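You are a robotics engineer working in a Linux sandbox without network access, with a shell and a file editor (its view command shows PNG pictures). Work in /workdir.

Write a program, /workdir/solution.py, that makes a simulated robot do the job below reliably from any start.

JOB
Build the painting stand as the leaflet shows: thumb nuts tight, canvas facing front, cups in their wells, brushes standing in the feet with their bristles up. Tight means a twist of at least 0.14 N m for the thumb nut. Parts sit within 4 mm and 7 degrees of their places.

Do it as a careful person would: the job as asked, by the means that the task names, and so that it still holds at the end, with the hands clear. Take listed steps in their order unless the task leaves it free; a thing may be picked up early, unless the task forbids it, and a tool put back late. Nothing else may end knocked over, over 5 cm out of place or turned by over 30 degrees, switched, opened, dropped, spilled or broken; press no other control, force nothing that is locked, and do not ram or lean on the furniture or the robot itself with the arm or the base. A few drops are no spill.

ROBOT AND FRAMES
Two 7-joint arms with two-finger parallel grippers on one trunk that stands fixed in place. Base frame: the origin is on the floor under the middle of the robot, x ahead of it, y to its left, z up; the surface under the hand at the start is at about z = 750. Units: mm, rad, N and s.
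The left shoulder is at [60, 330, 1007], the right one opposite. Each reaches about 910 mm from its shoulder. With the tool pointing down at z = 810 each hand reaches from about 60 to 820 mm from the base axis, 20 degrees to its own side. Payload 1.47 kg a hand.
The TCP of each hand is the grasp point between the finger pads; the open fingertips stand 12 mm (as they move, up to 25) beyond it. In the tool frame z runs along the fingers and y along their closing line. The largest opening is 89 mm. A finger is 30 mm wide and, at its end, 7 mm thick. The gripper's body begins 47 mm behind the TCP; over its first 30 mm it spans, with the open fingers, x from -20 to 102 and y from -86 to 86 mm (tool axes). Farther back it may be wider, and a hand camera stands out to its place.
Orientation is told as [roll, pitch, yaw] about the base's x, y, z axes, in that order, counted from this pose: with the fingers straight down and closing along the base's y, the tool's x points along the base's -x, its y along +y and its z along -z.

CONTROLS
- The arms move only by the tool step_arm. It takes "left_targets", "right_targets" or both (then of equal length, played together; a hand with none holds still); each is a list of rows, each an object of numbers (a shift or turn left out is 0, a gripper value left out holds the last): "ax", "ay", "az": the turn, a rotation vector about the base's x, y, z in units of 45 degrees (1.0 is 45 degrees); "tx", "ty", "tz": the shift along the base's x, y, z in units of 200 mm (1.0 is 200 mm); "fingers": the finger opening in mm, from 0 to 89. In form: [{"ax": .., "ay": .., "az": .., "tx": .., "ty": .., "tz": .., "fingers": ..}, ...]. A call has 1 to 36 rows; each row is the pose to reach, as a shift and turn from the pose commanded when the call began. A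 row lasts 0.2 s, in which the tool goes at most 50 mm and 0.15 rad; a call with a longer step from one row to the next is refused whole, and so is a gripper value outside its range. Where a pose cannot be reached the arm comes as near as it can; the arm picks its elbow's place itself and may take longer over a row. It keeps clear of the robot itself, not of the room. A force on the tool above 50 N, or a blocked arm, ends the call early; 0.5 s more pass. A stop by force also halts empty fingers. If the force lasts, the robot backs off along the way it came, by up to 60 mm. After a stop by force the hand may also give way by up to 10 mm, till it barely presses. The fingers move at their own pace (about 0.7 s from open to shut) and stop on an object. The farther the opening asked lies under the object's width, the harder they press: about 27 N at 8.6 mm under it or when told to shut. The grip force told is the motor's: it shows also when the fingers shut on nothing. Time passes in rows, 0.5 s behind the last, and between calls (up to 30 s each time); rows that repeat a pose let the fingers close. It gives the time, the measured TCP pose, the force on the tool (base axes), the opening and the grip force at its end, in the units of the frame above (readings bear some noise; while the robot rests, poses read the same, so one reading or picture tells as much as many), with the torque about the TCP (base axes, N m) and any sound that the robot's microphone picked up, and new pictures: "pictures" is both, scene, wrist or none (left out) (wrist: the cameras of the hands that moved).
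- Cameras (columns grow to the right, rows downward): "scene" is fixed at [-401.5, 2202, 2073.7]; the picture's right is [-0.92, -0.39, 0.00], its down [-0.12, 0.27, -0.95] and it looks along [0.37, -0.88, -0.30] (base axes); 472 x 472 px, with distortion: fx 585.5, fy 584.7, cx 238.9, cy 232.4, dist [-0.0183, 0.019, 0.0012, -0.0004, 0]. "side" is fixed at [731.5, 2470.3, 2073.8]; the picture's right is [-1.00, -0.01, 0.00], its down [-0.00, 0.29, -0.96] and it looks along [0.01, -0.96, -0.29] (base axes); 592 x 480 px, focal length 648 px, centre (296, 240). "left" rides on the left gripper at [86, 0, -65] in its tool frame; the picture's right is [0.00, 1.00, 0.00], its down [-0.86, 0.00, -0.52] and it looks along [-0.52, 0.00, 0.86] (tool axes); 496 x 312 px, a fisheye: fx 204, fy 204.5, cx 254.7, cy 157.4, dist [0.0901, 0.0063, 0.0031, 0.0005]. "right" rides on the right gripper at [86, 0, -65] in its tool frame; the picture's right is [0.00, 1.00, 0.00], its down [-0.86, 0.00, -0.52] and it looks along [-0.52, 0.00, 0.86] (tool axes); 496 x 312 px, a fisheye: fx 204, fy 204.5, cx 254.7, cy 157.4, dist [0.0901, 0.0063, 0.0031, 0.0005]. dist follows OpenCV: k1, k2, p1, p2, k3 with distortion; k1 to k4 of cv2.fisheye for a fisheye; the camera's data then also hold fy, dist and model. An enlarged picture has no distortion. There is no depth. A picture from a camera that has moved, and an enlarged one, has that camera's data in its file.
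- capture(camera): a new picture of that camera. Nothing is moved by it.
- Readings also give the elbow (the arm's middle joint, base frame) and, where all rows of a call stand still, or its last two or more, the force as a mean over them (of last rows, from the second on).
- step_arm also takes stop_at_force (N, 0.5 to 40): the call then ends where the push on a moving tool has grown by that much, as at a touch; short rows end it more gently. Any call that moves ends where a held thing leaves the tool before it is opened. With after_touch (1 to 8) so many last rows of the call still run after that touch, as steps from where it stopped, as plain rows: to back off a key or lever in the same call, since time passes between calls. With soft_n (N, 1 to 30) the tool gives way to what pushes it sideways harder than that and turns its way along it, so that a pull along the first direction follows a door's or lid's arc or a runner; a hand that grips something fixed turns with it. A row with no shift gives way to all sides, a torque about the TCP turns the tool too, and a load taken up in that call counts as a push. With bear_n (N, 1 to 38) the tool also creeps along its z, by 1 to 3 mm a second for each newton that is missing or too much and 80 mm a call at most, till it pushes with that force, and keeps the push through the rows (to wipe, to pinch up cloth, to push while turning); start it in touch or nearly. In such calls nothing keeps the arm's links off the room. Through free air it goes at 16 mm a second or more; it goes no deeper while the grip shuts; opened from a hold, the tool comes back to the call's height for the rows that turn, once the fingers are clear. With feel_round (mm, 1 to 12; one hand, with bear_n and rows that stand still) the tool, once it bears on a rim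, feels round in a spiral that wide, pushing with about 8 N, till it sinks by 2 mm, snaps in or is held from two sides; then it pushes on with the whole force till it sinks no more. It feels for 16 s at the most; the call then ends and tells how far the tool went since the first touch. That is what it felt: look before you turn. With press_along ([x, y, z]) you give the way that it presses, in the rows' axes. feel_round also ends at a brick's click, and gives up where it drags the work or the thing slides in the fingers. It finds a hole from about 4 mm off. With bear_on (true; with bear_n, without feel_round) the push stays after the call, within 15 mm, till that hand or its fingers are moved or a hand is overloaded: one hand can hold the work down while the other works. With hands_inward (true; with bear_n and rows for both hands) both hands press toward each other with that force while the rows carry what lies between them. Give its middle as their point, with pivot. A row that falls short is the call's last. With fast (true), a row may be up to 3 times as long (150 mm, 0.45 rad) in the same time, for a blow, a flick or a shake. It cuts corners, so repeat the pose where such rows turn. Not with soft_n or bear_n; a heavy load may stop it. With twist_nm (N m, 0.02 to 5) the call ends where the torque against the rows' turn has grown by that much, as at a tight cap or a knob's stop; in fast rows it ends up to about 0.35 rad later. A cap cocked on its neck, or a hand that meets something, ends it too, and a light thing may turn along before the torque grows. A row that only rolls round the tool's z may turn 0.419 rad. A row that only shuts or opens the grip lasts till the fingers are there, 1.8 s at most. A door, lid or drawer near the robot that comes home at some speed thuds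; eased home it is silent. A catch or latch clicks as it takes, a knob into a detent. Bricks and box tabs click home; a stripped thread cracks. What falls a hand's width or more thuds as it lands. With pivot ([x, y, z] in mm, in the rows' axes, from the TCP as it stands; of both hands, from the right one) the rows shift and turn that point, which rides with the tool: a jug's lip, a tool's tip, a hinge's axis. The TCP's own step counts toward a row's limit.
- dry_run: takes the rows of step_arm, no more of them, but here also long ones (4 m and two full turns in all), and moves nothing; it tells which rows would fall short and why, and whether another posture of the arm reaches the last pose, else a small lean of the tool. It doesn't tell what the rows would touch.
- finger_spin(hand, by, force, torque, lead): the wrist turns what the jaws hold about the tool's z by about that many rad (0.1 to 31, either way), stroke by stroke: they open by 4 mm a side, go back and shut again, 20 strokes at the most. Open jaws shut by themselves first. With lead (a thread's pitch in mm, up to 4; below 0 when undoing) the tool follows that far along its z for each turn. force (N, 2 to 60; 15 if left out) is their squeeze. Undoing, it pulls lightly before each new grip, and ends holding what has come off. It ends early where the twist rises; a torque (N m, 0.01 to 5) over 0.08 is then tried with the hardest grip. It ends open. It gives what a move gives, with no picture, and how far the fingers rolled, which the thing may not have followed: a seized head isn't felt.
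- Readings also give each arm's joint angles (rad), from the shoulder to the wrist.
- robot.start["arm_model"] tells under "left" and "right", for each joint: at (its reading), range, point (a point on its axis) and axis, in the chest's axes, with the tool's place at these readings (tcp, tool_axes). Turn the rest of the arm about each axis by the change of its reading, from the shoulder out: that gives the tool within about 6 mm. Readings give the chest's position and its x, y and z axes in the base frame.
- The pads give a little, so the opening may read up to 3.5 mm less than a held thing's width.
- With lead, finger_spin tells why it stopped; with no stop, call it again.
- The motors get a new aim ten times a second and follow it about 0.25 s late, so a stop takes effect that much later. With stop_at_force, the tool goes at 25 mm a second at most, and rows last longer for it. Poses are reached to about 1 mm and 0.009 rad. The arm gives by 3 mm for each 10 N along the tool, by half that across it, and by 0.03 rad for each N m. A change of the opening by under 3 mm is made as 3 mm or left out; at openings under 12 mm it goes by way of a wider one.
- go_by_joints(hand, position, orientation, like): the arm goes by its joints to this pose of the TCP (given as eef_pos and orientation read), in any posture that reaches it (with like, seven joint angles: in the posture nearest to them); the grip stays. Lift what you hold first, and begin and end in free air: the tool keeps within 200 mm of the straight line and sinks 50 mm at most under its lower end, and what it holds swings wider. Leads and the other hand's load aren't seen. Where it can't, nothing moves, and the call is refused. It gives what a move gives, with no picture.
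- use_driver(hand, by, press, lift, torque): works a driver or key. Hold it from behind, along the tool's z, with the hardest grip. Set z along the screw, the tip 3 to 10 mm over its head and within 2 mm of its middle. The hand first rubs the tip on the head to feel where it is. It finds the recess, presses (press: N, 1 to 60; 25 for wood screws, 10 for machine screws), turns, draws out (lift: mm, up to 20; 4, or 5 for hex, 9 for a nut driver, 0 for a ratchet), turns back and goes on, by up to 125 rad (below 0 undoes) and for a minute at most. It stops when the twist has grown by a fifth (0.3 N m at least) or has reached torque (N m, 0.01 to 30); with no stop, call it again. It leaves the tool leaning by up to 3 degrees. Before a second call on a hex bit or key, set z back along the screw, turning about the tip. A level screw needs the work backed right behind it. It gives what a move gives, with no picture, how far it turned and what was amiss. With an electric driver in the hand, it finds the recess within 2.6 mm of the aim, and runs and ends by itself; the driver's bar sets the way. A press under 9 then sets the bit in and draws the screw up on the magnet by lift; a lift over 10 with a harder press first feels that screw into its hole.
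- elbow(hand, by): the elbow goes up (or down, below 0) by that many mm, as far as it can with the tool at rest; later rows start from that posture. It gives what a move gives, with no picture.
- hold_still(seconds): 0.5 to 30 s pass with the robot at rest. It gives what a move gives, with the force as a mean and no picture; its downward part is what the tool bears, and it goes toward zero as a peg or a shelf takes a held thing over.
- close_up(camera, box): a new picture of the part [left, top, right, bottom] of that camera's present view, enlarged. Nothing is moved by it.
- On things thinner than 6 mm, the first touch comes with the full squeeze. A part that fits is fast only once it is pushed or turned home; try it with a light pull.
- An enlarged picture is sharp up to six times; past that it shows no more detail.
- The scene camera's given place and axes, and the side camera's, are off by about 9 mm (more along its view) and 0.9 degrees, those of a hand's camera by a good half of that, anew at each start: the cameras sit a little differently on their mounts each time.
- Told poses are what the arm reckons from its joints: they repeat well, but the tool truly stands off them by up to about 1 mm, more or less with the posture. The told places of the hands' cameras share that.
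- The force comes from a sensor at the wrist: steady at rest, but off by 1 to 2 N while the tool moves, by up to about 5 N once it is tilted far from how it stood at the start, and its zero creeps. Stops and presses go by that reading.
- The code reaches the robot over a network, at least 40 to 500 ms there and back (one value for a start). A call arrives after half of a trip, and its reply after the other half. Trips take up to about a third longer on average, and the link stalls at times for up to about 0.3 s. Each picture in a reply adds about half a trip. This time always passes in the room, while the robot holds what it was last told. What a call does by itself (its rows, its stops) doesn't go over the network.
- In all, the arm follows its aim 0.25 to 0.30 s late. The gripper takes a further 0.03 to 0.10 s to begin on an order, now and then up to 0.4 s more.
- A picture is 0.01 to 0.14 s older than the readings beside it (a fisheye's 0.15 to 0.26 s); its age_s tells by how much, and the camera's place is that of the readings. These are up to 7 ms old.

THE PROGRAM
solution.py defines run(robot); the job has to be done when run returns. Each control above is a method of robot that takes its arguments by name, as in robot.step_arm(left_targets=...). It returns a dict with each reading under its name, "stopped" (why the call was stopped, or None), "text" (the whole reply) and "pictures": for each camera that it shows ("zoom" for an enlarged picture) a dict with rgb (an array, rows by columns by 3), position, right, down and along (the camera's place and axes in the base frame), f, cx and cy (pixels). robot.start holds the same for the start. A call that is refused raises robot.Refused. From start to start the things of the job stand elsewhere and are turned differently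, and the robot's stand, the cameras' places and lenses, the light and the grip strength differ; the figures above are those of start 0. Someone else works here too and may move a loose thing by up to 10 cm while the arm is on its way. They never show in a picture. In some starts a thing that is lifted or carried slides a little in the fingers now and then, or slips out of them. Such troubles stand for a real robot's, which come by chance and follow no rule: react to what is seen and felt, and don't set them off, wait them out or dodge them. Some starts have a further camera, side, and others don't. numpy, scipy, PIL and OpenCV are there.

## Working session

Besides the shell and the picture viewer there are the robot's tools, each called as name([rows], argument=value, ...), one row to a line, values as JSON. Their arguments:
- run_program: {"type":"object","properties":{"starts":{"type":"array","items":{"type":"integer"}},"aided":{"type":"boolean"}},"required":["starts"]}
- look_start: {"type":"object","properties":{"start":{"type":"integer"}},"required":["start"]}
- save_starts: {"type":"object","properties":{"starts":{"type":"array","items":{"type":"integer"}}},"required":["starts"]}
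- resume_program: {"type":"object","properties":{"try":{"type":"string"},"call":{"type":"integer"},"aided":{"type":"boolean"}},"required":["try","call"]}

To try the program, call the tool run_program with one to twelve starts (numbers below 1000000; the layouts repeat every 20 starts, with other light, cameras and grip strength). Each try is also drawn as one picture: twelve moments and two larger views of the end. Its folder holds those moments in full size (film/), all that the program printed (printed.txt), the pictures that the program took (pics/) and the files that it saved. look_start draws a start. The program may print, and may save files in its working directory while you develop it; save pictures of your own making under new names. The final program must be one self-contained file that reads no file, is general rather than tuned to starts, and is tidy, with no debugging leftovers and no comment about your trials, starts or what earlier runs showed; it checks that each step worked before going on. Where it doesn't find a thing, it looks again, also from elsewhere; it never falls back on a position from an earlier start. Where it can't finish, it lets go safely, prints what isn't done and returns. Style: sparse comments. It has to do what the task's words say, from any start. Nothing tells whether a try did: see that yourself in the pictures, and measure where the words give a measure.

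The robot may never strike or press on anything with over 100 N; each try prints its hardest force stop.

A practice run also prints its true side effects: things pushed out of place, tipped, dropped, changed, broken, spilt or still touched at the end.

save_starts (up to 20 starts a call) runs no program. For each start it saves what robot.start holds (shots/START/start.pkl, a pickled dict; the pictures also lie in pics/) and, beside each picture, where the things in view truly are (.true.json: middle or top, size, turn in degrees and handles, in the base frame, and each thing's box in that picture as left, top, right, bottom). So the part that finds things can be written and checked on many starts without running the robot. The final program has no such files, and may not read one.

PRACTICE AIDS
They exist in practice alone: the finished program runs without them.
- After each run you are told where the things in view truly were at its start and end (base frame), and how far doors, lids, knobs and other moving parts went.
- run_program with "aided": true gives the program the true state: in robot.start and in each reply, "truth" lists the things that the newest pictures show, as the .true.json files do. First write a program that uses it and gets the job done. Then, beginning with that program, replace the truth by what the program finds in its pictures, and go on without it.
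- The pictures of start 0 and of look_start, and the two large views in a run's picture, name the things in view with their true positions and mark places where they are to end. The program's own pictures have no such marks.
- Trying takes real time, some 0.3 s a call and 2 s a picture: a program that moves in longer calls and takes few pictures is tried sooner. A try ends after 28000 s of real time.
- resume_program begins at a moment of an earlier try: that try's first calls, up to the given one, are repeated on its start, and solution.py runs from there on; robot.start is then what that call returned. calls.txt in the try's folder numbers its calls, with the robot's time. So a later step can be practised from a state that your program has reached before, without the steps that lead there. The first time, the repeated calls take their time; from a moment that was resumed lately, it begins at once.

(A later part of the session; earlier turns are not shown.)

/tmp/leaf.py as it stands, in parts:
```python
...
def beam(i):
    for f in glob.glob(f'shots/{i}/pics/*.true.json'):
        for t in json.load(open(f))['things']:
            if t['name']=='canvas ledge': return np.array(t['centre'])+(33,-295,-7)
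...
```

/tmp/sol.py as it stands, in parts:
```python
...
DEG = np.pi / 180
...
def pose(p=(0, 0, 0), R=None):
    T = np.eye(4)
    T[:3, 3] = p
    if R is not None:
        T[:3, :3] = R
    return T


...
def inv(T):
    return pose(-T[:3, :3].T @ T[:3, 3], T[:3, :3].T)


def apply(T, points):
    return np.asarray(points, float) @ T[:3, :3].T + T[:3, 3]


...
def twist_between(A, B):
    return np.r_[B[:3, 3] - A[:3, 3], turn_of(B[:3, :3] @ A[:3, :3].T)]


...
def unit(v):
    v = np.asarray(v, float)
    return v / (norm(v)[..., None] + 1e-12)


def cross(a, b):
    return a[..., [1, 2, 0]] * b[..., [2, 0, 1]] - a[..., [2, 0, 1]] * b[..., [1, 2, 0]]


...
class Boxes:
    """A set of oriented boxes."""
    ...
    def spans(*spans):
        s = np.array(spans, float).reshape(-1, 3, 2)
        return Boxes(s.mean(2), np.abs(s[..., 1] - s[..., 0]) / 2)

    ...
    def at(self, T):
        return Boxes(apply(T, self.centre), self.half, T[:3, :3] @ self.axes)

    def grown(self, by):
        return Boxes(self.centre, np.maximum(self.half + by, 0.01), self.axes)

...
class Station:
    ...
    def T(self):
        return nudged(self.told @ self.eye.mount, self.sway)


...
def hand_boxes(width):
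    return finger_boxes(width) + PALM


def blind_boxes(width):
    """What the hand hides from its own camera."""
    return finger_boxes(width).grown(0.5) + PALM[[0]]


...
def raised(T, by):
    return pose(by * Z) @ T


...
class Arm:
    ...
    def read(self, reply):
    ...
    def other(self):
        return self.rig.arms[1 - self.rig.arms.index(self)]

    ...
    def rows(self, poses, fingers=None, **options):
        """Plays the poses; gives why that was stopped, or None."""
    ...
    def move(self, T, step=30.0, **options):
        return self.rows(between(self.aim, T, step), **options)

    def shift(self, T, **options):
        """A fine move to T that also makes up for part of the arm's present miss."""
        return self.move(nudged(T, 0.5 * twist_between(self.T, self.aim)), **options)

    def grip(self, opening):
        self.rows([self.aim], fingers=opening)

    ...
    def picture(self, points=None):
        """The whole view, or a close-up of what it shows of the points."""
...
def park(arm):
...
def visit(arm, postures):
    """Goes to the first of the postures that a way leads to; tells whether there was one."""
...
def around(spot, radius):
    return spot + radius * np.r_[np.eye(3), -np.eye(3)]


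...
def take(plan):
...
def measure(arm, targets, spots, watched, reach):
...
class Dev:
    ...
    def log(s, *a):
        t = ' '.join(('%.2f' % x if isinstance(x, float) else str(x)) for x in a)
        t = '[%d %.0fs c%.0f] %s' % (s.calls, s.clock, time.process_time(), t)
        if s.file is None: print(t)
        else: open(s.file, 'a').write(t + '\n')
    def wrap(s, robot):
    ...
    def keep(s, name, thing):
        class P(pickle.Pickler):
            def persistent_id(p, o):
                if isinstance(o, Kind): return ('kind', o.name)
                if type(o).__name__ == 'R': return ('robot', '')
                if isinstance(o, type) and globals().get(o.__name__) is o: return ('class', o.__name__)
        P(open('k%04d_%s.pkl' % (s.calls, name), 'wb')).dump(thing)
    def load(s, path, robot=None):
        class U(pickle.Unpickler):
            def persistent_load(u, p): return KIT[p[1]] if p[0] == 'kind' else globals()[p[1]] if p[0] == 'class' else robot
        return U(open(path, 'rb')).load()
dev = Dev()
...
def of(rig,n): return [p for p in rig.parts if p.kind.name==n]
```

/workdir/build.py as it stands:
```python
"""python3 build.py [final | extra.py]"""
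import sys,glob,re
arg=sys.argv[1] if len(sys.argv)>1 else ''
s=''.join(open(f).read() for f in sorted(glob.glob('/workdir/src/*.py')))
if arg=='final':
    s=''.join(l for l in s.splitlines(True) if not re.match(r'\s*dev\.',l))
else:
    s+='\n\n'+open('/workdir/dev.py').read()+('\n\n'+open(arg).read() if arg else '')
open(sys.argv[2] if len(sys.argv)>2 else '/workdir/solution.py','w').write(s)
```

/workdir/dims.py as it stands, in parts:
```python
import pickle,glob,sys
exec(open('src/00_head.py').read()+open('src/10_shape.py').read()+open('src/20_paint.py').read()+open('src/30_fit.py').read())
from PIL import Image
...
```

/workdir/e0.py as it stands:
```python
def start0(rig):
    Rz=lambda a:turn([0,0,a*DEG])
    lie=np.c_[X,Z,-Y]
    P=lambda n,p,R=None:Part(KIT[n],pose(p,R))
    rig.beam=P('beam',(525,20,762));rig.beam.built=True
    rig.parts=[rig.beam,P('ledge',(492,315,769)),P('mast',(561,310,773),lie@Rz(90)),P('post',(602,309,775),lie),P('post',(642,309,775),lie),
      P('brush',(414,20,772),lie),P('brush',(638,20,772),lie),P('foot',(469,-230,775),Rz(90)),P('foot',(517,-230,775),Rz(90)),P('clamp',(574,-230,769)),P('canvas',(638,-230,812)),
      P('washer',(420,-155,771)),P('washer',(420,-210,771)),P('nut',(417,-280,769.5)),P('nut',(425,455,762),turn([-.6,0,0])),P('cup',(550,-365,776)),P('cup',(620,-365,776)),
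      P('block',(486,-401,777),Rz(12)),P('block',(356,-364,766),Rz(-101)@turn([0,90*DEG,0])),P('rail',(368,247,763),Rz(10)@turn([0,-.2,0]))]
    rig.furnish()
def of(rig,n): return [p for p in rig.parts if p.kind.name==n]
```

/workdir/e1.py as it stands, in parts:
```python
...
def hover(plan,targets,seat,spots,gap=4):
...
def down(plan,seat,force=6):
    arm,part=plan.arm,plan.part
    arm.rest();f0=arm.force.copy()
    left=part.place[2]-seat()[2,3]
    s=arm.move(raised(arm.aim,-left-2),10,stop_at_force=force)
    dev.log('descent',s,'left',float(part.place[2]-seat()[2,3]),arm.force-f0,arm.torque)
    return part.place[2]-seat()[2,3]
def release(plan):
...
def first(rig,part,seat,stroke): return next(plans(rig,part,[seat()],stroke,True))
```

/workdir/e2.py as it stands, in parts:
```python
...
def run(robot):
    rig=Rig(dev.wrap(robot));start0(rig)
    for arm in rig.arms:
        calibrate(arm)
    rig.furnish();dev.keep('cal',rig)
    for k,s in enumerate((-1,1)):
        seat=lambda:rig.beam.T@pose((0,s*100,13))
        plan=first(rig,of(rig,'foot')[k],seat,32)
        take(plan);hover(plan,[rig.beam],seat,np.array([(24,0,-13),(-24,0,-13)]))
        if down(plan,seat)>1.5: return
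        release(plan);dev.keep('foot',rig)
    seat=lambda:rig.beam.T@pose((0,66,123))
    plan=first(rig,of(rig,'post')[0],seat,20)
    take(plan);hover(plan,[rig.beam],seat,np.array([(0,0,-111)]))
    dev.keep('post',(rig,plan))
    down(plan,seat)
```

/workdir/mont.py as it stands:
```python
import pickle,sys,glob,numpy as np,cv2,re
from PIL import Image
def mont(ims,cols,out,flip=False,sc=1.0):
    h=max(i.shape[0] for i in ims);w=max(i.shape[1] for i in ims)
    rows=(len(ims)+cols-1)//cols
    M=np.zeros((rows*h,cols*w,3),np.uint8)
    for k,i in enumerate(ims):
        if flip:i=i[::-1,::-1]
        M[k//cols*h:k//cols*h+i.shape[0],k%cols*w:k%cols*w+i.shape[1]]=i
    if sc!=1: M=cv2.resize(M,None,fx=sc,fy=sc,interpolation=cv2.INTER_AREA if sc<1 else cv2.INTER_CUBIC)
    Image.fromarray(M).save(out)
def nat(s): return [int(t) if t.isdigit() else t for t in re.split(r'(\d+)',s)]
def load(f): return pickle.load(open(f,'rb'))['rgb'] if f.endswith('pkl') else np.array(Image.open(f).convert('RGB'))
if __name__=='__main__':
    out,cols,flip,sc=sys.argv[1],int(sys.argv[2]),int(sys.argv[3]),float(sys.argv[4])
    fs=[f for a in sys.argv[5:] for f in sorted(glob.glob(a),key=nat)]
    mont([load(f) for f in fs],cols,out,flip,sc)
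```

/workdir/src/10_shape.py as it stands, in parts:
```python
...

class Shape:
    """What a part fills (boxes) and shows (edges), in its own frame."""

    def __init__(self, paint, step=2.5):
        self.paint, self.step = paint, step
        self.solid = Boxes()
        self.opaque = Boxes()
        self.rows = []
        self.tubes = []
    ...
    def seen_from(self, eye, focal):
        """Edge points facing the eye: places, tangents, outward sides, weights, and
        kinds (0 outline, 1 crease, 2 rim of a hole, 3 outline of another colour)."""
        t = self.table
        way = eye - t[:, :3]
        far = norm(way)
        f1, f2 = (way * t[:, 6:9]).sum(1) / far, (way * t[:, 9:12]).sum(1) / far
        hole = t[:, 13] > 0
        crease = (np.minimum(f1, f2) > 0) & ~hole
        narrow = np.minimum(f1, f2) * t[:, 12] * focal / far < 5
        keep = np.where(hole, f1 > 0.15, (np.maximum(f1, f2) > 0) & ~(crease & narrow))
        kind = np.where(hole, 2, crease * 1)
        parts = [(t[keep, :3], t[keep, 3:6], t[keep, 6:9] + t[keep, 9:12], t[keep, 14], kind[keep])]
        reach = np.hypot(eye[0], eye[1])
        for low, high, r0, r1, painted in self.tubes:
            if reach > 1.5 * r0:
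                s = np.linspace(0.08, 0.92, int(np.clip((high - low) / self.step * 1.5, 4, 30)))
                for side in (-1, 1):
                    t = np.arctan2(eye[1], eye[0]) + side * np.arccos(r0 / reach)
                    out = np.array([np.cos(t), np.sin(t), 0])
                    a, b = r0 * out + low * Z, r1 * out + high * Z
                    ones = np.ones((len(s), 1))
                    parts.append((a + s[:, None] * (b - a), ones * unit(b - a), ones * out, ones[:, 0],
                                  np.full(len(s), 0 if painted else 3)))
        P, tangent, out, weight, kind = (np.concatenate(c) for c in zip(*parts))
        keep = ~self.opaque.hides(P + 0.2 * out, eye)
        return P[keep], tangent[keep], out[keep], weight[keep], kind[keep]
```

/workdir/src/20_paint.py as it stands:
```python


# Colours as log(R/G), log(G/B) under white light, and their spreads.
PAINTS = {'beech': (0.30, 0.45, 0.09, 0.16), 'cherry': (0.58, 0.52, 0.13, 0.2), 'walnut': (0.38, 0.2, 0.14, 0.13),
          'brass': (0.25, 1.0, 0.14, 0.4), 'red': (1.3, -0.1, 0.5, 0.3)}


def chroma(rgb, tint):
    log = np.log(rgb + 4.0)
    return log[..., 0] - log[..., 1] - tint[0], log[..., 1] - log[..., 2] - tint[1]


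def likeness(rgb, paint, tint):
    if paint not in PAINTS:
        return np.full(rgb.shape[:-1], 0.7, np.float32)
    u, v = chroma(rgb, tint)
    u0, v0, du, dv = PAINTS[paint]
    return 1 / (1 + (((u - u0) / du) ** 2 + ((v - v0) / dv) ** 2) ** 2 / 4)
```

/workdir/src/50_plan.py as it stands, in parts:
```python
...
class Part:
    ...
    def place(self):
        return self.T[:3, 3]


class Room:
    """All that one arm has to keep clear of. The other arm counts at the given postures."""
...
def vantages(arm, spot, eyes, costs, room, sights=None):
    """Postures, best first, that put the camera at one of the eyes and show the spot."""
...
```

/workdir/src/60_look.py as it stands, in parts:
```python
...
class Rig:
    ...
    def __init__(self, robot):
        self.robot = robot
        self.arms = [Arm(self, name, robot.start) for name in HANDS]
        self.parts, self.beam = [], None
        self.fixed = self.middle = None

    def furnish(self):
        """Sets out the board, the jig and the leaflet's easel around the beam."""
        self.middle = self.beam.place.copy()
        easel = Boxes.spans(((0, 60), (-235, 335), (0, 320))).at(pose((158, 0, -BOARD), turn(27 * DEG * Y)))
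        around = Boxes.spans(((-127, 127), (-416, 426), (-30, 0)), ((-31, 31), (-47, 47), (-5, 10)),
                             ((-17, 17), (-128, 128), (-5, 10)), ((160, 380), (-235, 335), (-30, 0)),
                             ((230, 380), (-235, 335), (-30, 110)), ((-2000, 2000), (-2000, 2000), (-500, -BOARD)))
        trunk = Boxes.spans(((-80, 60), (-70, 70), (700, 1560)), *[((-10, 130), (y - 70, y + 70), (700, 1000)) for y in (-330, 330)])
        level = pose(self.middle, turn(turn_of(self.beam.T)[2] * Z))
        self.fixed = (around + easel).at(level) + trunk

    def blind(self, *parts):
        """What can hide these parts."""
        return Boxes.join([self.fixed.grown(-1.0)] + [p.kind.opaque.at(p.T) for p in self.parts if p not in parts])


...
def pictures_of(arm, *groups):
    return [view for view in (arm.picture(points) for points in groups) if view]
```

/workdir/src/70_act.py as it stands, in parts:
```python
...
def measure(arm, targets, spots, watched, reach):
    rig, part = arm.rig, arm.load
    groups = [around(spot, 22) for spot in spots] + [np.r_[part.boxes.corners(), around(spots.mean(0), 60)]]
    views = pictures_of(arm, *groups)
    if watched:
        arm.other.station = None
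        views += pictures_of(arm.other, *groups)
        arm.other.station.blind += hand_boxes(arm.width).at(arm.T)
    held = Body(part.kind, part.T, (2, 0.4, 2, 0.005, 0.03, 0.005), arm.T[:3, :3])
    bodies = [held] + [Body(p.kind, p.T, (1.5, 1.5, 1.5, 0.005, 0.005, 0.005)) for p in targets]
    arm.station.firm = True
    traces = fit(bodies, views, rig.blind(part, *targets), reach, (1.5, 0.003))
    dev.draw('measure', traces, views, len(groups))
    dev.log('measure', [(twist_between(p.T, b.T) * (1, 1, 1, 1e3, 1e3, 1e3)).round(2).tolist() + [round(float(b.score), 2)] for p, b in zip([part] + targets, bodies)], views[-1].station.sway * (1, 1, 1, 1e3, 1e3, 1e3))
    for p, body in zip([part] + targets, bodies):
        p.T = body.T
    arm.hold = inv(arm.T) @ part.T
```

View /workdir/runs/007_start0/d0083_measure.jpg

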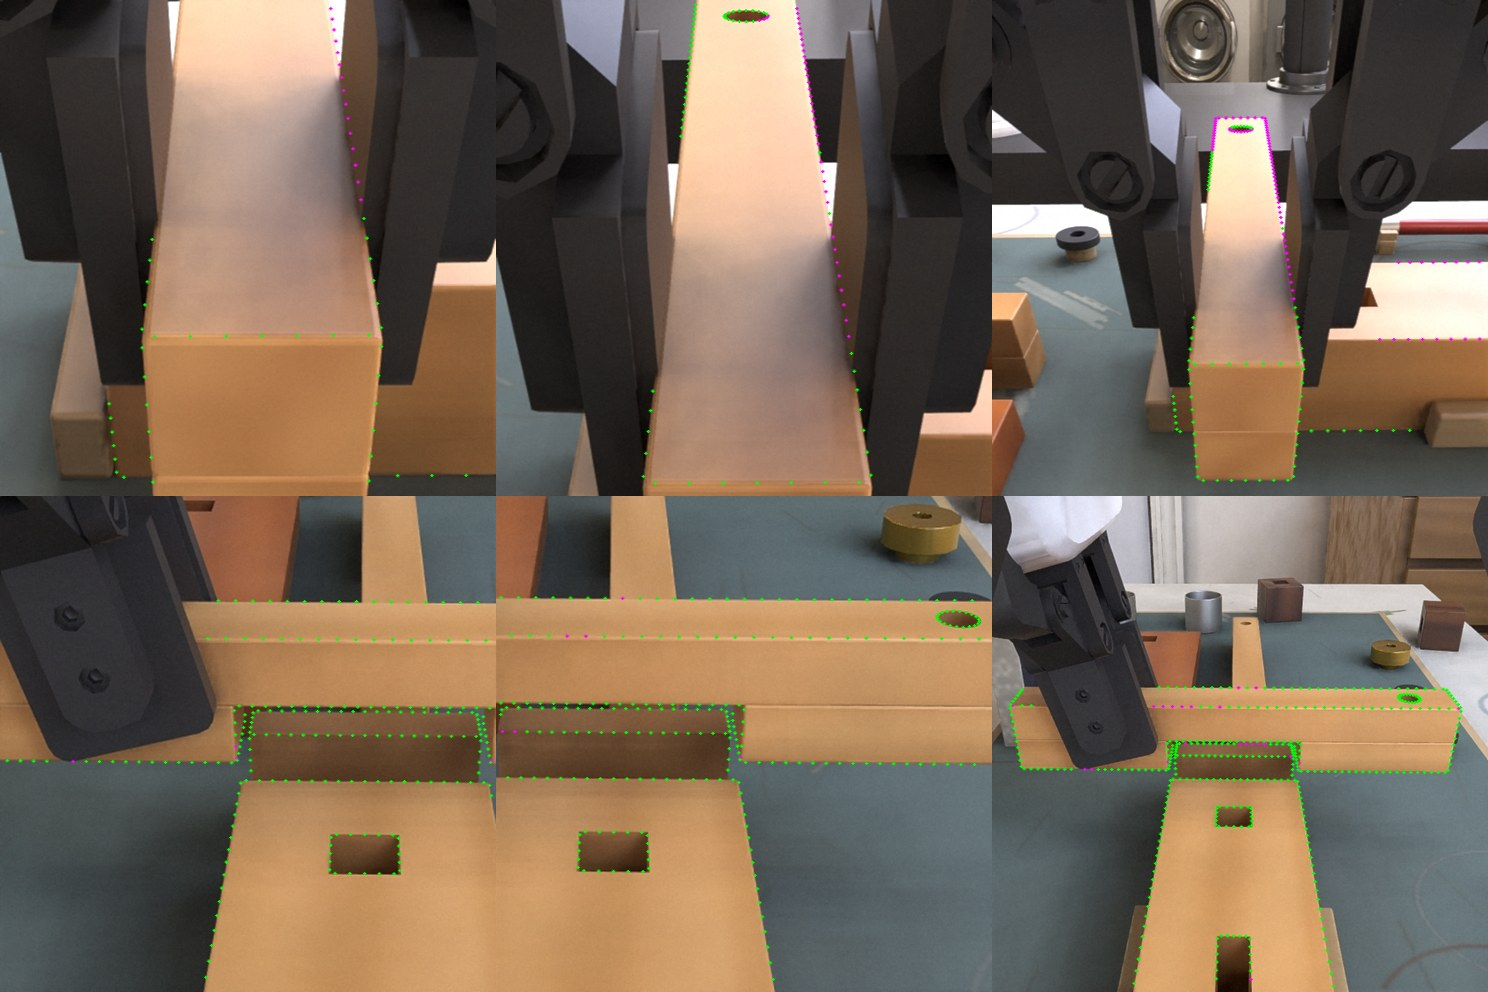

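```bash
cd /workdir/runs/007_start0 && awk '/^#(79|80|81|84|85|86|87|45|46|47) /{p=1} /^#(82|88|48) /{p=0} p' texts.txt | grep -v -e '^left' -e '^chest' -e elbow | cut -c1-200; cd /workdir; python3 mont.py v/a.png 2 0 0.8 runs/007_start0/d0039_calibrate.jpg
```

```text
#45 step_arm {}
clock: 76.8
right_eef_pos: [468.6, -170.9, 836.8]
right_orientation: [0.0, -0.26, -1.569]
right_wrist_force: [-0.1, 0.0, 0.2]
right_ft_torque: [0.0, -0.01, 0.01]
right_width: 27.9
right_grip_force: 0.2
right_joint angles: [0.677, 0.176, -0.213, 2.225, -0.253, 0.878, -0.934]
right joints allow a turn about the tool's z of: [4.014, -2.094]
#46 step_arm {'stop_at_force': 8}
clock: 79.8
right_eef_pos: [469.4, -182.2, 793.2]
right_orientation: [-0.002, -0.26, -1.569]
right_wrist_force: [-0.1, 0.3, 0.3]
right_ft_torque: [-0.03, -0.02, 0.01]
right_width: 27.9
right_grip_force: 0.1
right_joint angles: [0.651, 0.26, -0.218, 2.267, -0.264, 0.75, -0.929]
right joints allow a turn about the tool's z of: [4.887, -2.269]
#47 step_arm {}
clock: 81.3
right_eef_pos: [468.3, -182.5, 793.8]
right_orientation: [-0.002, -0.258, -1.569]
right_wrist_force: [-0.3, 0.1, 0.4]
right_mean force: [-0.21, 0.1, 0.32]
right_ft_torque: [0.04, 0.0, 0.01]
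right_width: 18.1
right_grip_force: 20.0
right_joint angles: [0.653, 0.257, -0.218, 2.272, -0.265, 0.749, -0.929]
right joints allow a turn about the tool's z of: [4.887, -2.269]
#79 close_up {'camera': 'right', 'box': [213, 193, 295, 275]}

#80 close_up {'camera': 'right', 'box': [176, 148, 332, 303]}

#81 close_up {'camera': 'left', 'box': [228, 118, 311, 201]}

#84 step_arm {}
clock: 118.9
right_eef_pos: [573.7, -80.3, 829.5]
right_orientation: [0.007, -0.26, 3.136]
right_wrist_force: [-0.2, 0.2, -0.1]
right_ft_torque: [-0.04, -0.06, 0.01]
right_width: 18.1
right_grip_force: 20.4
right_joint angles: [0.607, 0.693, -0.262, 1.449, 0.269, 1.274, 0.276]
right joints allow a turn about the tool's z of: [2.967, -4.014]
#85 hold_still {'seconds': 0.5}
clock: 120.3
right_eef_pos: [573.7, -80.3, 829.5]
right_orientation: [0.007, -0.26, 3.136]
right_wrist_force: [-0.3, 0.3, -0.1]
right_mean force: [-0.21, 0.3, -0.08]
right_ft_torque: [-0.05, -0.06, 0.02]
right_width: 18.1
right_grip_force: 20.1
right_joint angles: [0.607, 0.693, -0.262, 1.449, 0.269, 1.274, 0.276]
#86 step_arm {'stop_at_force': 6}
clock: 123.2
right_eef_pos: [573.4, -80.9, 793.2]
right_orientation: [0.007, -0.26, 3.136]
right_wrist_force: [-0.8, -0.2, 1.1]
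right_ft_torque: [0.0, -0.07, 0.0]
right_width: 18.1
right_grip_force: 19.8
right_joint angles: [0.6, 0.744, -0.248, 1.475, 0.279, 1.203, 0.264]
right joints allow a turn about the tool's z of: [3.142, -4.014]
stopped in row 4 (right hand): the force on the tool changed by as much as was asked; the commanded pose now lies on the row's line, as far along as the tool got
#87 step_arm {}
clock: 124.6
right_eef_pos: [573.5, -80.9, 793.2]
right_orientation: [0.007, -0.26, 3.136]
right_wrist_force: [-0.2, 0.2, 0.3]
right_mean force: [-0.22, 0.27, 0.48]
right_ft_torque: [-0.04, -0.03, 0.01]
right_width: 28.3
right_grip_force: 0.2
right_joint angles: [0.6, 0.744, -0.248, 1.475, 0.279, 1.203, 0.264]
right joints allow a turn about the tool's z of: [3.142, -4.014]
```

```bash
cd /workdir && python3 - <<'E'
s=open('src/20_paint.py').read()
s=s.replace("    return 1 / (1 + (((u - u0) / du) ** 2 + ((v - v0) / dv) ** 2) ** 2 / 4)","""    burnt = np.clip((rgb[..., 0] - 235) / 15, 0, 1)
    u, v = np.maximum(u, burnt * u0), np.where(burnt > 0, np.maximum(v, np.minimum(v0, 0.5 * burnt * v0 + 2 * v)), v)
    return 1 / (1 + (((u - u0) / du) ** 2 + ((v - v0) / dv) ** 2) ** 2 / 4)""")
open('src/20_paint.py','w').write(s)
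E
cat >> e1.py <<'E'
def resume(robot,path,n):
    r=dev.wrap(robot);x=dev.load('/workdir/runs/'+path,r);dev.calls=n
    rig=x[0] if isinstance(x,tuple) else x
    for a in rig.arms: a.read(robot.start);a.station=None
    return x
def feel(plan,seat,force=10,r=2):
    arm,part=plan.arm,plan.part;T0=arm.T.copy()
    s=arm.rows([arm.aim]*2,bear_n=force,feel_round=r,press_along=[0,0,-1])
    dev.log('feel',s,twist_between(T0,arm.T)*K,'left',float(part.place[2]-seat()[2,3]),arm.force,dev.text.split('chest axes')[1][60:])
    return part.place[2]-seat()[2,3]
E
cat > e3.py <<'E'
exec(open('/workdir/e1.py').read())
def run(robot):
    rig=resume(robot,'007_start0/k0090_foot.pkl',90)
    seat=lambda:rig.beam.T@pose((0,100,13))
    plan=first(rig,of(rig,'foot')[1],seat,32)
    take(plan);plan.arm.grip(0);hover(plan,[rig.beam],seat,np.array([(24,0,-13),(-24,0,-13)]))
    plan.arm.move(pose((0.8,0,0))@plan.arm.aim)
    if down(plan,seat)>1.5:
        if feel(plan,seat)>1.5: return
    release(plan);dev.keep('foot',rig)
    seat=lambda:rig.beam.T@pose((0,66,123))
    plan=first(rig,of(rig,'post')[0],seat,20)
    take(plan);hover(plan,[rig.beam],seat,np.array([(0,0,-111)]))
    dev.keep('post',(rig,plan))
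    down(plan,seat)
    feel(plan,seat,15)
    measure(plan.arm,[rig.beam],apply(rig.beam.T,[(0,66,32)]),True,3)
    dev.keep('post',(rig,plan))
E
python3 build.py e3.py
```

```text
(no output)
```

resume_program(try="007_start0", call=90)

```text
start 0: the program ran to its end; ended at 199 s after 52 calls; force stops 0; side effects: mini foot0 is still touched; picture: runs/008_start0/film.png
truly, at the start (base frame, mm): upright post middle [642.0, 309.0, 775.0], turned -99.0 degrees; canvas ledge middle [492.0, 315.0, 769.0], turned -90.0 degrees; canvas clamp middle [574.0, -230.0, 769.0], turned -90.0 degrees; head rail middle [368.0, 247.0, 763.0], turned 100.0 degrees; oil dipper cup middle [620.0, -365.0, 776.0], turned -90.0 degrees; middle mast middle [561.0, 310.0, 773.0], turned 0.0 degrees; cross foot middle [517.0, -230.0, 775.0], turned 0.0 degrees; height block middle [486.0, -401.0, 777.0], turned 12.0 degrees; short detail brush middle [638.0, 20.0, 772.0], turned 180.0 degrees; thick washer middle [420.0, -155.0, 771.0], turned -90.0 degrees; cross foot middle [469.0, -230.0, 775.0], turned 0.0 degrees; upright post middle [602.0, 309.0, 775.0], turned -99.0 degrees; height block middle [356.0, -364.0, 766.0], turned -101.0 degrees; thick washer middle [420.0, -210.0, 771.0], turned -90.0 degrees; small landscape canvas middle [638.0, -230.0, 812.0], turned -90.0 degrees; oil dipper cup middle [550.0, -365.0, 776.0], turned -90.0 degrees
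truly, at the end (base frame, mm): upright post middle [642.0, 309.0, 775.0], turned -101.0 degrees; canvas ledge middle [492.0, 315.0, 769.0], turned -90.0 degrees; canvas clamp middle [574.0, -230.0, 769.0], turned -90.0 degrees; head rail middle [368.0, 247.0, 763.0], turned 100.0 degrees; oil dipper cup middle [620.0, -365.0, 776.0], turned -90.0 degrees; middle mast middle [561.0, 310.0, 773.0], turned 0.0 degrees; cross foot middle [526.0, 117.0, 795.0], turned -90.0 degrees; height block middle [486.0, -401.0, 777.0], turned 12.0 degrees; short detail brush middle [638.0, 20.0, 772.0], turned 180.0 degrees; thick washer middle [420.0, -155.0, 771.0], turned -90.0 degrees; cross foot middle [525.0, -80.0, 775.0], turned -90.0 degrees; upright post middle [602.0, 309.0, 775.0], turned -101.0 degrees; height block middle [356.0, -364.0, 766.0], turned -101.0 degrees; thick washer middle [420.0, -210.0, 771.0], turned -90.0 degrees; small landscape canvas middle [638.0, -230.0, 812.0], turned -90.0 degrees; oil dipper cup middle [550.0, -365.0, 776.0], turned -90.0 degrees
```

```bash
cd /workdir/runs/008_start0 && cut -c1-700 log.txt | tail -18; grep grip_force texts.txt | grep right | uniq | tail -8 | tr '\n' ' '; cat calls.txt | tail -5 | cut -c1-200
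```

```text
[90 0s c2] plan foot right cost 3.31 base 1.59 touch [-45.41   0.     3.58] w 18.00 pick z [ 0.    0.26 -0.97] put z [ 0.26 -0.   -0.97] x [0.97 0.   0.26] q [ 0.46  0.19 -0.48  2.25  0.5   0.79 -1.95] [ 1.04  0.51 -0.19  1.79 -0.17  0.69  1.01]
[97 140s c2] take foot [-0.59 -0.77 -0.45 -5.41  1.51  1.72] 0.99
[99 146s c2] down None [-0.32 -0.1  -0.09  0.   -0.   -0.  ] [-0.2  0.2  0.4] 27.90
[100 148s c2] gripped 18.10 [-0.2  0.3  0.5] [-0.05 -0.06 -0.03]
[101 150s c2] lifted 18.10 [-0.2  0.2 -0.1] [-0.06 -0.04 -0.01]
[107 157s c2] measure [[-0.94, -0.35, -1.18, 0.74, -13.41, -2.67, 0.81], [0.65, 0.06, 0.34, -1.59, 0.56, 0.32, 0.93]] [-0.  0.  0.  0.  0.  0.]
[110 165s c3] watched True [525.3 240.7 867.7] [ 0.   -0.69 -0.72]
[116 165s c3] measure [[0.21, 0.33, 0.65, -3.63, 5.11, 0.88, 0.91], [0.14, 0.05, 0.1, 0.78, -1.91, -0.18, 0.81]] [ 0.18  0.41 -1.79 -3.23 -1.21  0.88]
[116 165s c3] off 2 [-0.49 -0.23 -0.59 -0.49 -0.28 -0.81] [-0.55 -0.34 -0.7   6.63 -4.67  1.21]
[123 171s c3] measure [[0.22, -0.48, -0.1, 15.35, 14.37, -0.17, 0.51], [-0.02, -0.06, 0.31, 2.92, -7.56, -0.73, 0.72]] [-0.03  0.32 -0.69 -1.47 -8.46 -0.62]
[123 171s c3] off 2 [ 0.4  -0.32  1.64  0.41 -0.3   0.7 ] [  0.15  -0.18   1.17  -9.66 -19.59  -0.43]
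[130 177s c3] measure [[-0.04, 0.39, -0.09, -13.11, -15.04, 0.56, 0.92], [0.24, 0.11, -0.54, -1.65, 3.43, 1.46, 0.77]] [-0.01  0.4  -1.62 -2.04 -3.18  1.35]
[130 177s c3] off 2 [-0.37  0.26 -1.38 -0.39  0.18 -0.33] [-0.09  0.08 -0.85 10.46 21.89  1.81]
[137 183s c4] measure [[0.45, -0.24, 0.09, -4.26, -0.28, 0.03, 0.92], [0.05, -0.15, 0.11, -1.34, 3.11, -0.6, 0.78]] [ 0.44  0.42 -1.74 -2.77 -1.87  0.95]
[137 183s c4] off 2 [-0.4  -0.18 -0.41 -0.4  -0.21 -0.3 ] [-0.37 -0.19 -0.36 -0.13  2.3   0.43]
[141 193s c4] descent stopped in row 2 (right hand): the force on the tool changed by as much as was asked; the commanded pose now lies on the row's line, as far along as the tool got left 31.91 [-0.5  0.   1. ] [-0.05 -0.02  0.  ]
[142 199s c4] feel stopped in row 2 (right hand): it sank and bears again, or is held from two sides; the commanded pose is now the measured one [ -0.5   -2.7  -12.9   -6.8   -7.97  -0.83] left 19.40 [-0.4  0.4  0.6] d in row 2 (right hand): it sank and bears again, or is held from two sides; the commanded pose is now the measured one
right_grip_force: 20.8 right_grip_force: 20.6 right_grip_force: 20.9 right_grip_force: 20.8 right_grip_force: 20.9 right_grip_force: 20.3 right_grip_force: 21.3 right_grip_force: 20.6 138 188.6 s step_arm
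139 189.8 s step_arm
140 191.4 s hold_still
141 193.1 s step_arm
142 198.7 s step_arm
```

View /workdir/runs/008_start0/d0123_measure.jpg

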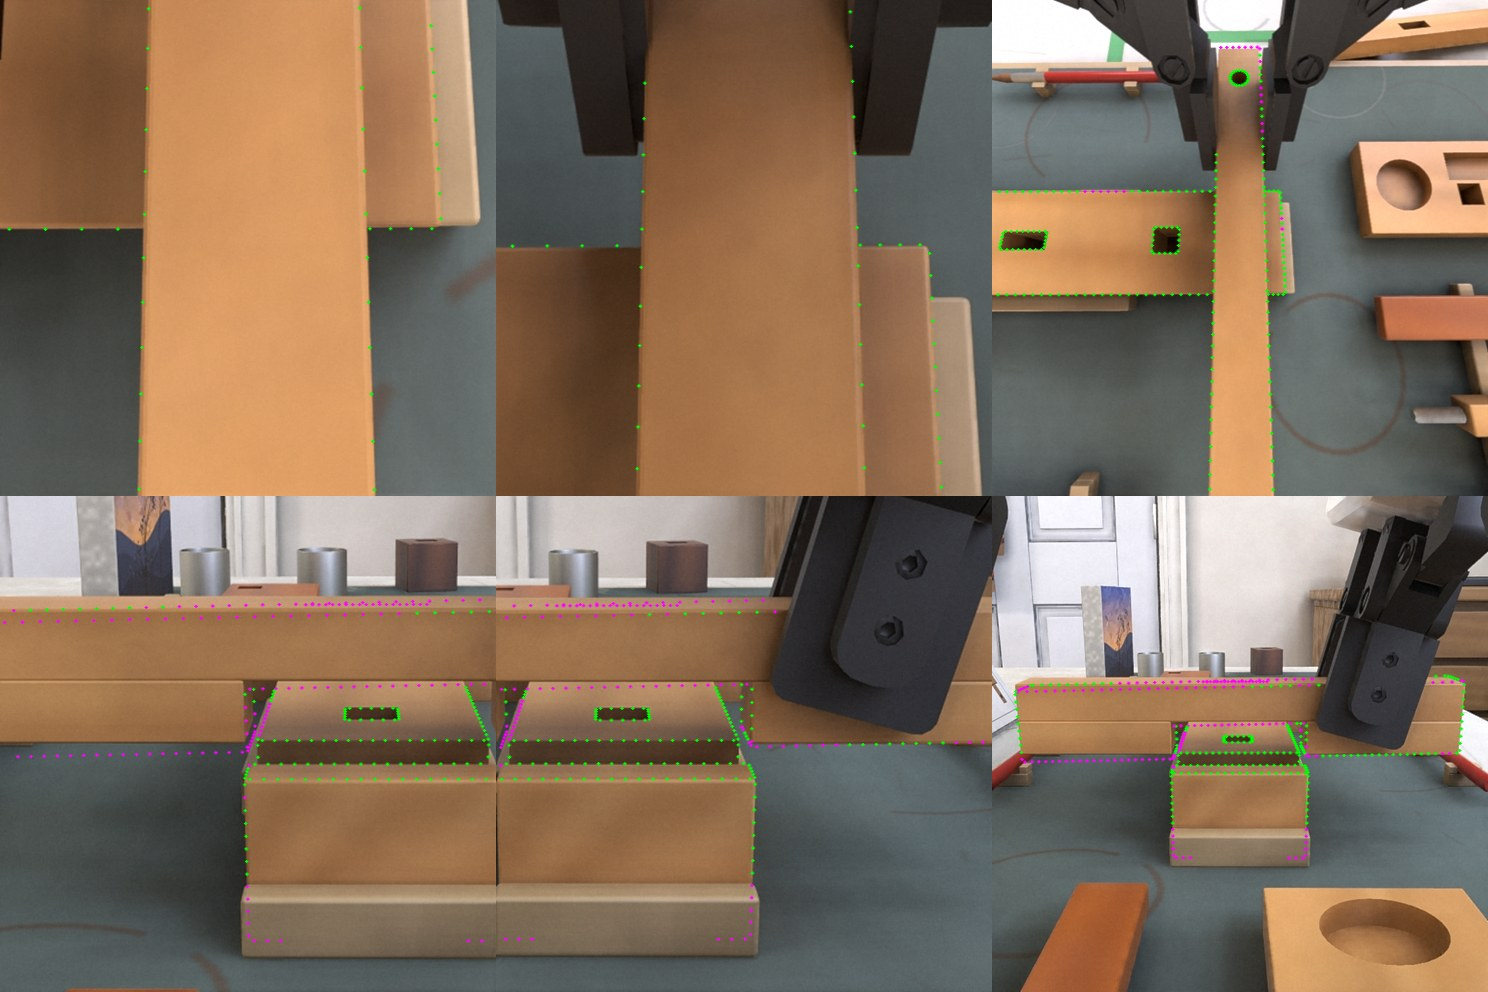

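```bash
cd /workdir && python3 - <<'E'
s=open('src/10_shape.py').read()
s=s.replace("""        parts = [(t[keep, :3], t[keep, 3:6], t[keep, 6:9] + t[keep, 9:12], t[keep, 14], kind[keep])]
""","""        out = t[:, 6:9] + t[:, 9:12]
        graze = unit(cross(way, t[:, 3:6]))
        graze = np.where(crease[:, None], unit(out), graze * np.sign((graze * out).sum(1))[:, None])
        P = t[:, :3] + BEVEL * (graze - out) * ~hole[:, None]
        parts = [(P[keep], t[keep, 3:6], out[keep], t[keep, 14], kind[keep])]
""").replace("P + 0.2 * out, eye","P + 0.4 * out, eye").replace("class Shape:","BEVEL = 0.5\n\n\nclass Shape:")
open('src/10_shape.py','w').write(s)
s=open('src/60_look.py').read()
s=s.replace("((-17, 17), (-128, 128), (-5, 10))","((-25, 25), (-127, 127), (-5, 12))").replace("((-31, 31), (-47, 47), (-5, 10))","((-31, 31), (-47, 47), (-5, 12))")
s=s.replace("self.fixed.grown(-1.0)","self.hiding").replace("        self.fixed = (around + easel).at(level) + trunk","""        self.fixed = (around + easel).at(level) + trunk
        self.hiding = Boxes.spans(*[span for s in (-1, 1) for span in (((s * 25, s * 30), (-45, 45), (-5, 11)),
                                                                       ((-24, 24), (s * 121, s * 126), (-5, 11)))],
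                                  ((-126, 126), (-415, 425), (-30, -1.5))).at(level)""").replace("self.fixed = self.middle","self.fixed = self.hiding = self.middle")
open('src/60_look.py','w').write(s)
s=open('src/70_act.py').read()
s=s.replace("""        arm.other.station = None
        views += pictures_of(arm.other, *groups)
        arm.other.station.blind += hand_boxes(arm.width).at(arm.T)
""","""        views += pictures_of(arm.other, *groups)
        arm.other.station.blind = blind_boxes(arm.other.width).at(arm.other.T) + hand_boxes(arm.width).at(arm.T)
""").replace("(1.5, 1.5, 1.5, 0.005, 0.005, 0.005)","(1.5, 1.5, 1.5, 0.002, 0.002, 0.003)")
open('src/70_act.py','w').write(s)
s=open('e1.py').read()
s=s.replace("    return x\n","    rig.furnish()\n    return x\n").replace(",dev.text.split('chest axes')[1][60:]","").replace("dev.log('descent',s,","dev.log('descent',s and s[:16],").replace("dev.log('feel',s,","dev.log('feel',s and s[28:-44],")
open('e1.py','w').write(s)
E
cat > e3.py <<'E'
exec(open('/workdir/e1.py').read())
def run(robot):
    rig=resume(robot,'007_start0/k0090_foot.pkl',90)
    seat=lambda:rig.beam.T@pose((0,66,123))
    plan=first(rig,of(rig,'post')[0],seat,20)
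    take(plan);hover(plan,[rig.beam],seat,np.array([(0,0,-111)]))
    dev.keep('post',(rig,plan))
    down(plan,seat)
    measure(plan.arm,[rig.beam],apply(rig.beam.T,[(0,66,32)]),True,1.5)
    dev.log('rel',twist_between(seat(),plan.part.T)*K,apply(inv(seat())@plan.part.T,(0,0,-111)))
    feel(plan,seat,15)
    measure(plan.arm,[rig.beam],apply(rig.beam.T,[(0,66,32)]),True,3)
    dev.log('rel',twist_between(seat(),plan.part.T)*K,apply(inv(seat())@plan.part.T,(0,0,-111)))
    dev.keep('post',(rig,plan))
E
python3 build.py e3.py
```

```text
(no output)
```

resume_program(try="007_start0", call=90)

```text
start 0: the program ran to its end; ended at 207 s after 48 calls; force stops 0; side effects: mini post1 is still touched; picture: runs/009_start0/film.png
truly, at the start (base frame, mm): upright post middle [642.0, 309.0, 775.0], turned -99.0 degrees; canvas ledge middle [492.0, 315.0, 769.0], turned -90.0 degrees; canvas clamp middle [574.0, -230.0, 769.0], turned -90.0 degrees; head rail middle [368.0, 247.0, 763.0], turned 100.0 degrees; oil dipper cup middle [620.0, -365.0, 776.0], turned -90.0 degrees; middle mast middle [561.0, 310.0, 773.0], turned 0.0 degrees; cross foot middle [517.0, -230.0, 775.0], turned 0.0 degrees; height block middle [486.0, -401.0, 777.0], turned 12.0 degrees; short detail brush middle [638.0, 20.0, 772.0], turned 180.0 degrees; thick washer middle [420.0, -155.0, 771.0], turned -90.0 degrees; cross foot middle [469.0, -230.0, 775.0], turned 0.0 degrees; upright post middle [602.0, 309.0, 775.0], turned -99.0 degrees; height block middle [356.0, -364.0, 766.0], turned -101.0 degrees; thick washer middle [420.0, -210.0, 771.0], turned -90.0 degrees; small landscape canvas middle [638.0, -230.0, 812.0], turned -90.0 degrees; oil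 dipper cup middle [550.0, -365.0, 776.0], turned -90.0 degrees
truly, at the end (base frame, mm): upright post middle [642.0, 309.0, 775.0], turned -68.0 degrees; canvas ledge middle [492.0, 315.0, 769.0], turned -90.0 degrees; canvas clamp middle [574.0, -230.0, 769.0], turned -90.0 degrees; head rail middle [368.0, 247.0, 762.0], turned 100.0 degrees; oil dipper cup middle [620.0, -365.0, 776.0], turned -90.0 degrees; middle mast middle [561.0, 310.0, 773.0], turned 0.0 degrees; cross foot middle [517.0, -230.0, 775.0], turned 0.0 degrees; height block middle [486.0, -401.0, 777.0], turned 12.0 degrees; short detail brush middle [638.0, 20.0, 772.0], turned 180.0 degrees; thick washer middle [420.0, -155.0, 771.0], turned -90.0 degrees; cross foot middle [525.0, -80.0, 775.0], turned -90.0 degrees; upright post middle [524.0, 86.0, 879.0], turned -91.0 degrees; height block middle [356.0, -364.0, 766.0], turned -101.0 degrees; thick washer middle [420.0, -210.0, 771.0], turned -90.0 degrees; small landscape canvas middle [638.0, -230.0, 812.0], turned -90.0 degrees; oil dipper cup middle [550.0, -365.0, 776.0], turned -90.0 degrees
```

```bash
cd /workdir/runs/009_start0 && cut -c1-300 log.txt | tail -22; ls *.jpg
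```

```text
[90 0s c2] plan post left cost 2.86 base 1.51 touch [  0.     1.18 -38.2 ] w 12.00 pick z [-0.    0.5  -0.87] put z [ 0.   -0.87 -0.5 ] x [ 0.    0.5  -0.87] q [ 0.63  0.53 -0.49  1.85 -0.34  0.94  1.97] [ 0.46  0.31 -0.4   2.15  1.35  1.22  0.77]
[96 138s c2] take post [-0.06 -1.06  1.32  6.85  0.56 -1.91] 0.98
[98 144s c2] down None [-0.31  0.68 -0.53 -0.    0.    0.  ] [ 0.5 -1.3 -0.6] 22.00
[99 145s c2] gripped 12.00 [ 0.6 -1.1 -0.5] [0.18 0.08 0.05]
[100 147s c2] lifted 12.00 [ 0.1 -0.8 -1.4] [0.19 0.02 0.01]
[104 151s c2] measure [[-0.08, -1.01, -1.24, -13.27, -0.68, 0.16, 0.93], [0.45, 0.92, 1.33, 1.15, -1.63, -0.01, 0.88]] [ 0. -0. -0. -0.  0.  0.]
[107 161s c3] watched True [439.   50.5 894.5] [ 0.45  0.19 -0.88]
[111 161s c3] measure [[0.23, -1.06, -0.16, 9.72, -0.2, 1.82, 0.77], [0.13, -0.18, -0.12, 0.92, -1.27, -0.63, 0.89]] [ 0.84 -0.51  1.49  4.91  4.72  1.46]
[111 161s c3] off 1 [ 0.16 -0.45 -0.07] [ -0.17   0.75  -0.06 -10.83  -3.04  -1.5 ]
[116 166s c3] measure [[-0.12, -0.02, 0.18, 1.23, -0.18, 3.52, 0.8], [0.01, -0.13, 0.22, -0.5, -0.77, 0.75, 0.89]] [ 0.78 -0.6   1.55  4.24  3.97  1.85]
[116 166s c3] off 1 [-0.06  0.12 -0.05] [-0.08  0.52 -0.05 -3.53 -0.14 -4.3 ]
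[121 170s c3] measure [[-0.18, -0.42, -0.1, -1.33, 0.5, -1.66, 0.76], [-0.28, -0.07, -0.16, 0.18, -0.15, -1.09, 0.89]] [ 0.54 -0.66  1.36  4.69  3.96  1.4 ]
[121 170s c3] off 1 [ 0.04 -0.22 -0.05] [ 0.33 -0.78 -0.05  5.04  2.6   3.22]
[126 174s c3] measure [[0.22, 0.84, -0.16, 0.61, -1.78, 2.72, 0.8], [0.33, 0.29, -0.01, -0.07, 0.17, 1.24, 0.9]] [ 0.85 -0.49  1.44  4.43  4.2   2.16]
[126 174s c3] off 1 [-0.06  0.2  -0.05] [ 0.07  0.5  -0.05 -2.7   1.16 -3.21]
[129 183s c3] descent None left -2.15 [-0.3 -0.1  0.2] [-0.07 -0.03  0.03]
[133 183s c3] measure [[-0.04, -0.65, -0.0, 1.1, 0.74, -0.19, 0.78], [-0.05, -0.31, 0.12, 0.12, 0.21, -0.36, 0.84]] [ 0.97 -1.26  1.7   5.56  5.1   2.59]
[133 183s c3] rel [-0.04 -0.33 -2.28  3.68 -0.64 -2.63] [   0.02    0.07 -113.28]
[134 204s c3] feel None [ 0.1   0.   -5.2  -9.22 -7.76 -7.15] left -7.29 [2.  1.8 5.4]
[138 204s c3] measure [[-0.07, -0.57, -0.0, 14.11, 3.27, -0.54, 0.85], [-0.03, 0.39, -0.07, 0.41, -0.47, -1.85, 0.87]] [ 0.67 -1.21  1.46  6.9   4.61  2.28]
[138 204s c3] rel [-0.43 -0.96 -7.25  8.15 -4.62 -8.49] [   0.05   -0.07 -118.24]
d0096_take.jpg
d0104_measure.jpg
d0111_measure.jpg
d0116_measure.jpg
d0121_measure.jpg
d0126_measure.jpg
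d0133_measure.jpg
d0138_measure.jpg
```

```bash
cd /workdir && python3 mont.py v/a.png 2 0 0.8 runs/009_start0/d0126_measure.jpg runs/009_start0/d0096_take.jpg
```

```text
(no output)
```

View /workdir/v/a.png

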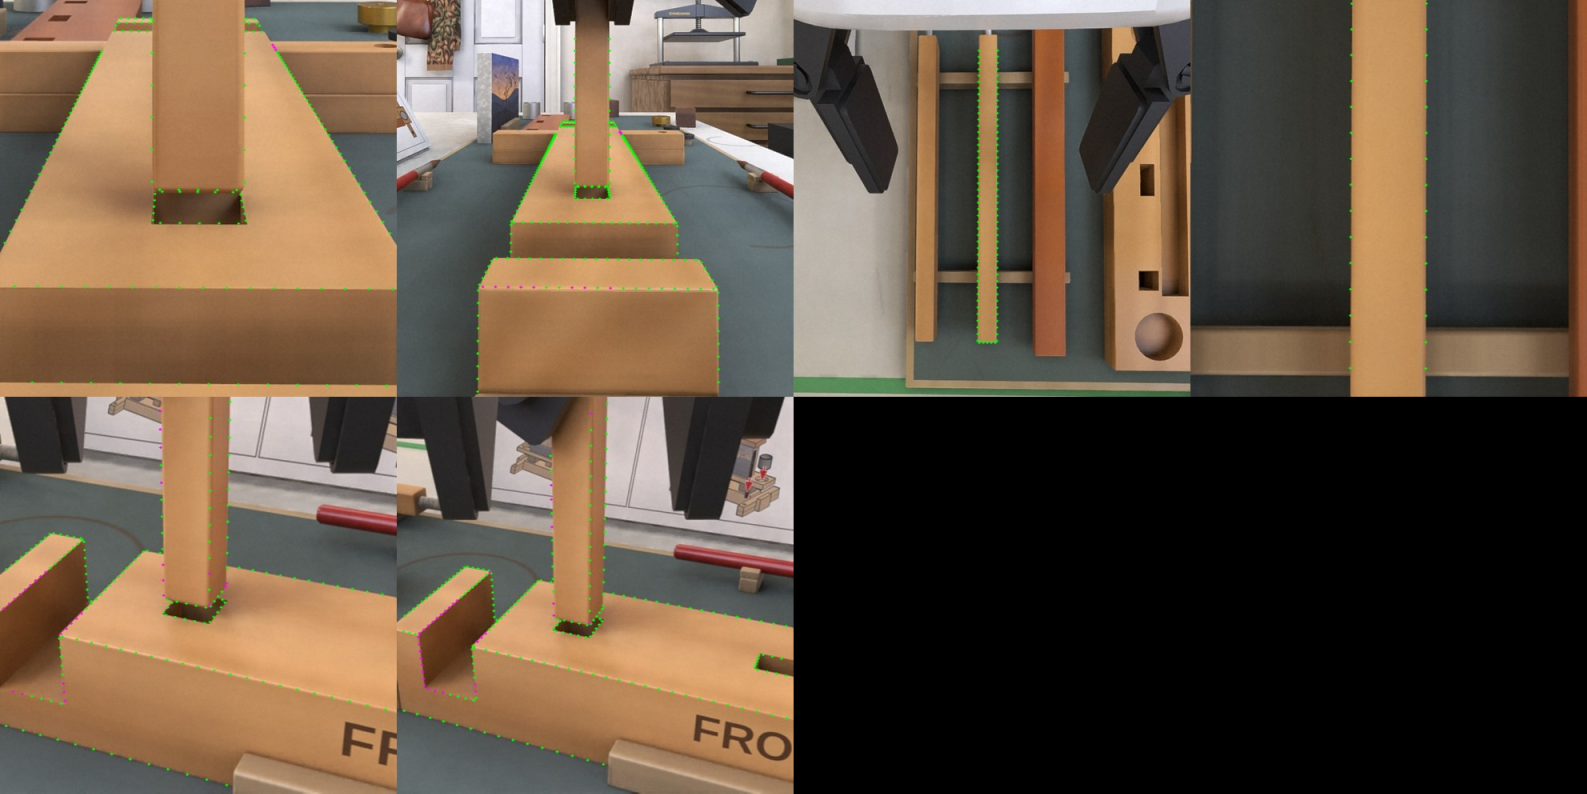

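```bash
cd /workdir
cat >> e1.py <<'E'
def wiggle(arm,push=1.5,r=0.9,n=14):
    A=arm.T.copy()
    ps=[pose((r*(k+2)/n*np.cos(k*1.3),r*(k+2)/n*np.sin(k*1.3),-push))@A for k in range(n)]+[raised(A,-push)]
    arm.rows(ps)
    dev.log('wiggle',twist_between(A,arm.T)*K,arm.force)
def insert(plan,targets,seat,spots,tol=1.5,force=5):
    arm,part=plan.arm,plan.part
    for k in range(7):
        left=down(plan,seat,force)
        if left<tol: return True
        lvl=lambda:raised(seat(),part.place[2]-seat()[2,3])
        measure(arm,targets,apply(lvl(),spots),True,2)
        want=lvl();e=apply(want,spots)-apply(part.T,spots)
        dev.log('stuck',e.ravel(),twist_between(part.T,want)*K)
        if k%2==0: arm.shift(raised(want,1.0)@inv(arm.hold))
        else: wiggle(arm)
    return False
def do(rig,part,targets,seat,stroke,spots,**k):
    plan=first(rig,part,seat,stroke)
    take(plan);hover(plan,targets,seat,np.array(spots,float))
    dev.keep('hover',(rig,plan))
    if not insert(plan,targets,seat,np.array(spots,float),**k): raise SystemExit
    release(plan);dev.keep(part.kind.name,rig)
def peek(arm,spot,az,el,far=130,r=20):
    a,e=az*DEG,el*DEG
    eyes=spot+np.array([far*np.array([np.cos(e)*np.cos(a),np.cos(e)*np.sin(a),np.sin(e)])])
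    if visit(arm,vantages(arm,spot,eyes,np.zeros(1),Room(arm))):
        v=arm.picture(around(spot,r));dev.keep('peek',v);Image.fromarray(v.rgb[::-1,::-1]).save('p%04d.png'%dev.calls)
E
cat > e3.py <<'E'
exec(open('/workdir/e1.py').read())
def run(robot):
    rig=resume(robot,'007_start0/k0090_foot.pkl',90)
    B=rig.beam
    do(rig,of(rig,'foot')[1],[B],lambda:B.T@pose((0,100,13)),32,[(24,0,-13),(-24,0,-13)])
    for k,s in enumerate((1,-1)):
        do(rig,of(rig,'post')[k],[B],lambda:B.T@pose((0,s*66,117)),26,[(0,0,-111)])
    park(rig.arms[1])
    peek(rig.arms[0],apply(B.T,(0,66,208)),180,10);peek(rig.arms[0],apply(B.T,(0,66,208)),130,40)
    dev.keep('posts',rig)
E
python3 build.py e3.py
```

```text
(no output)
```

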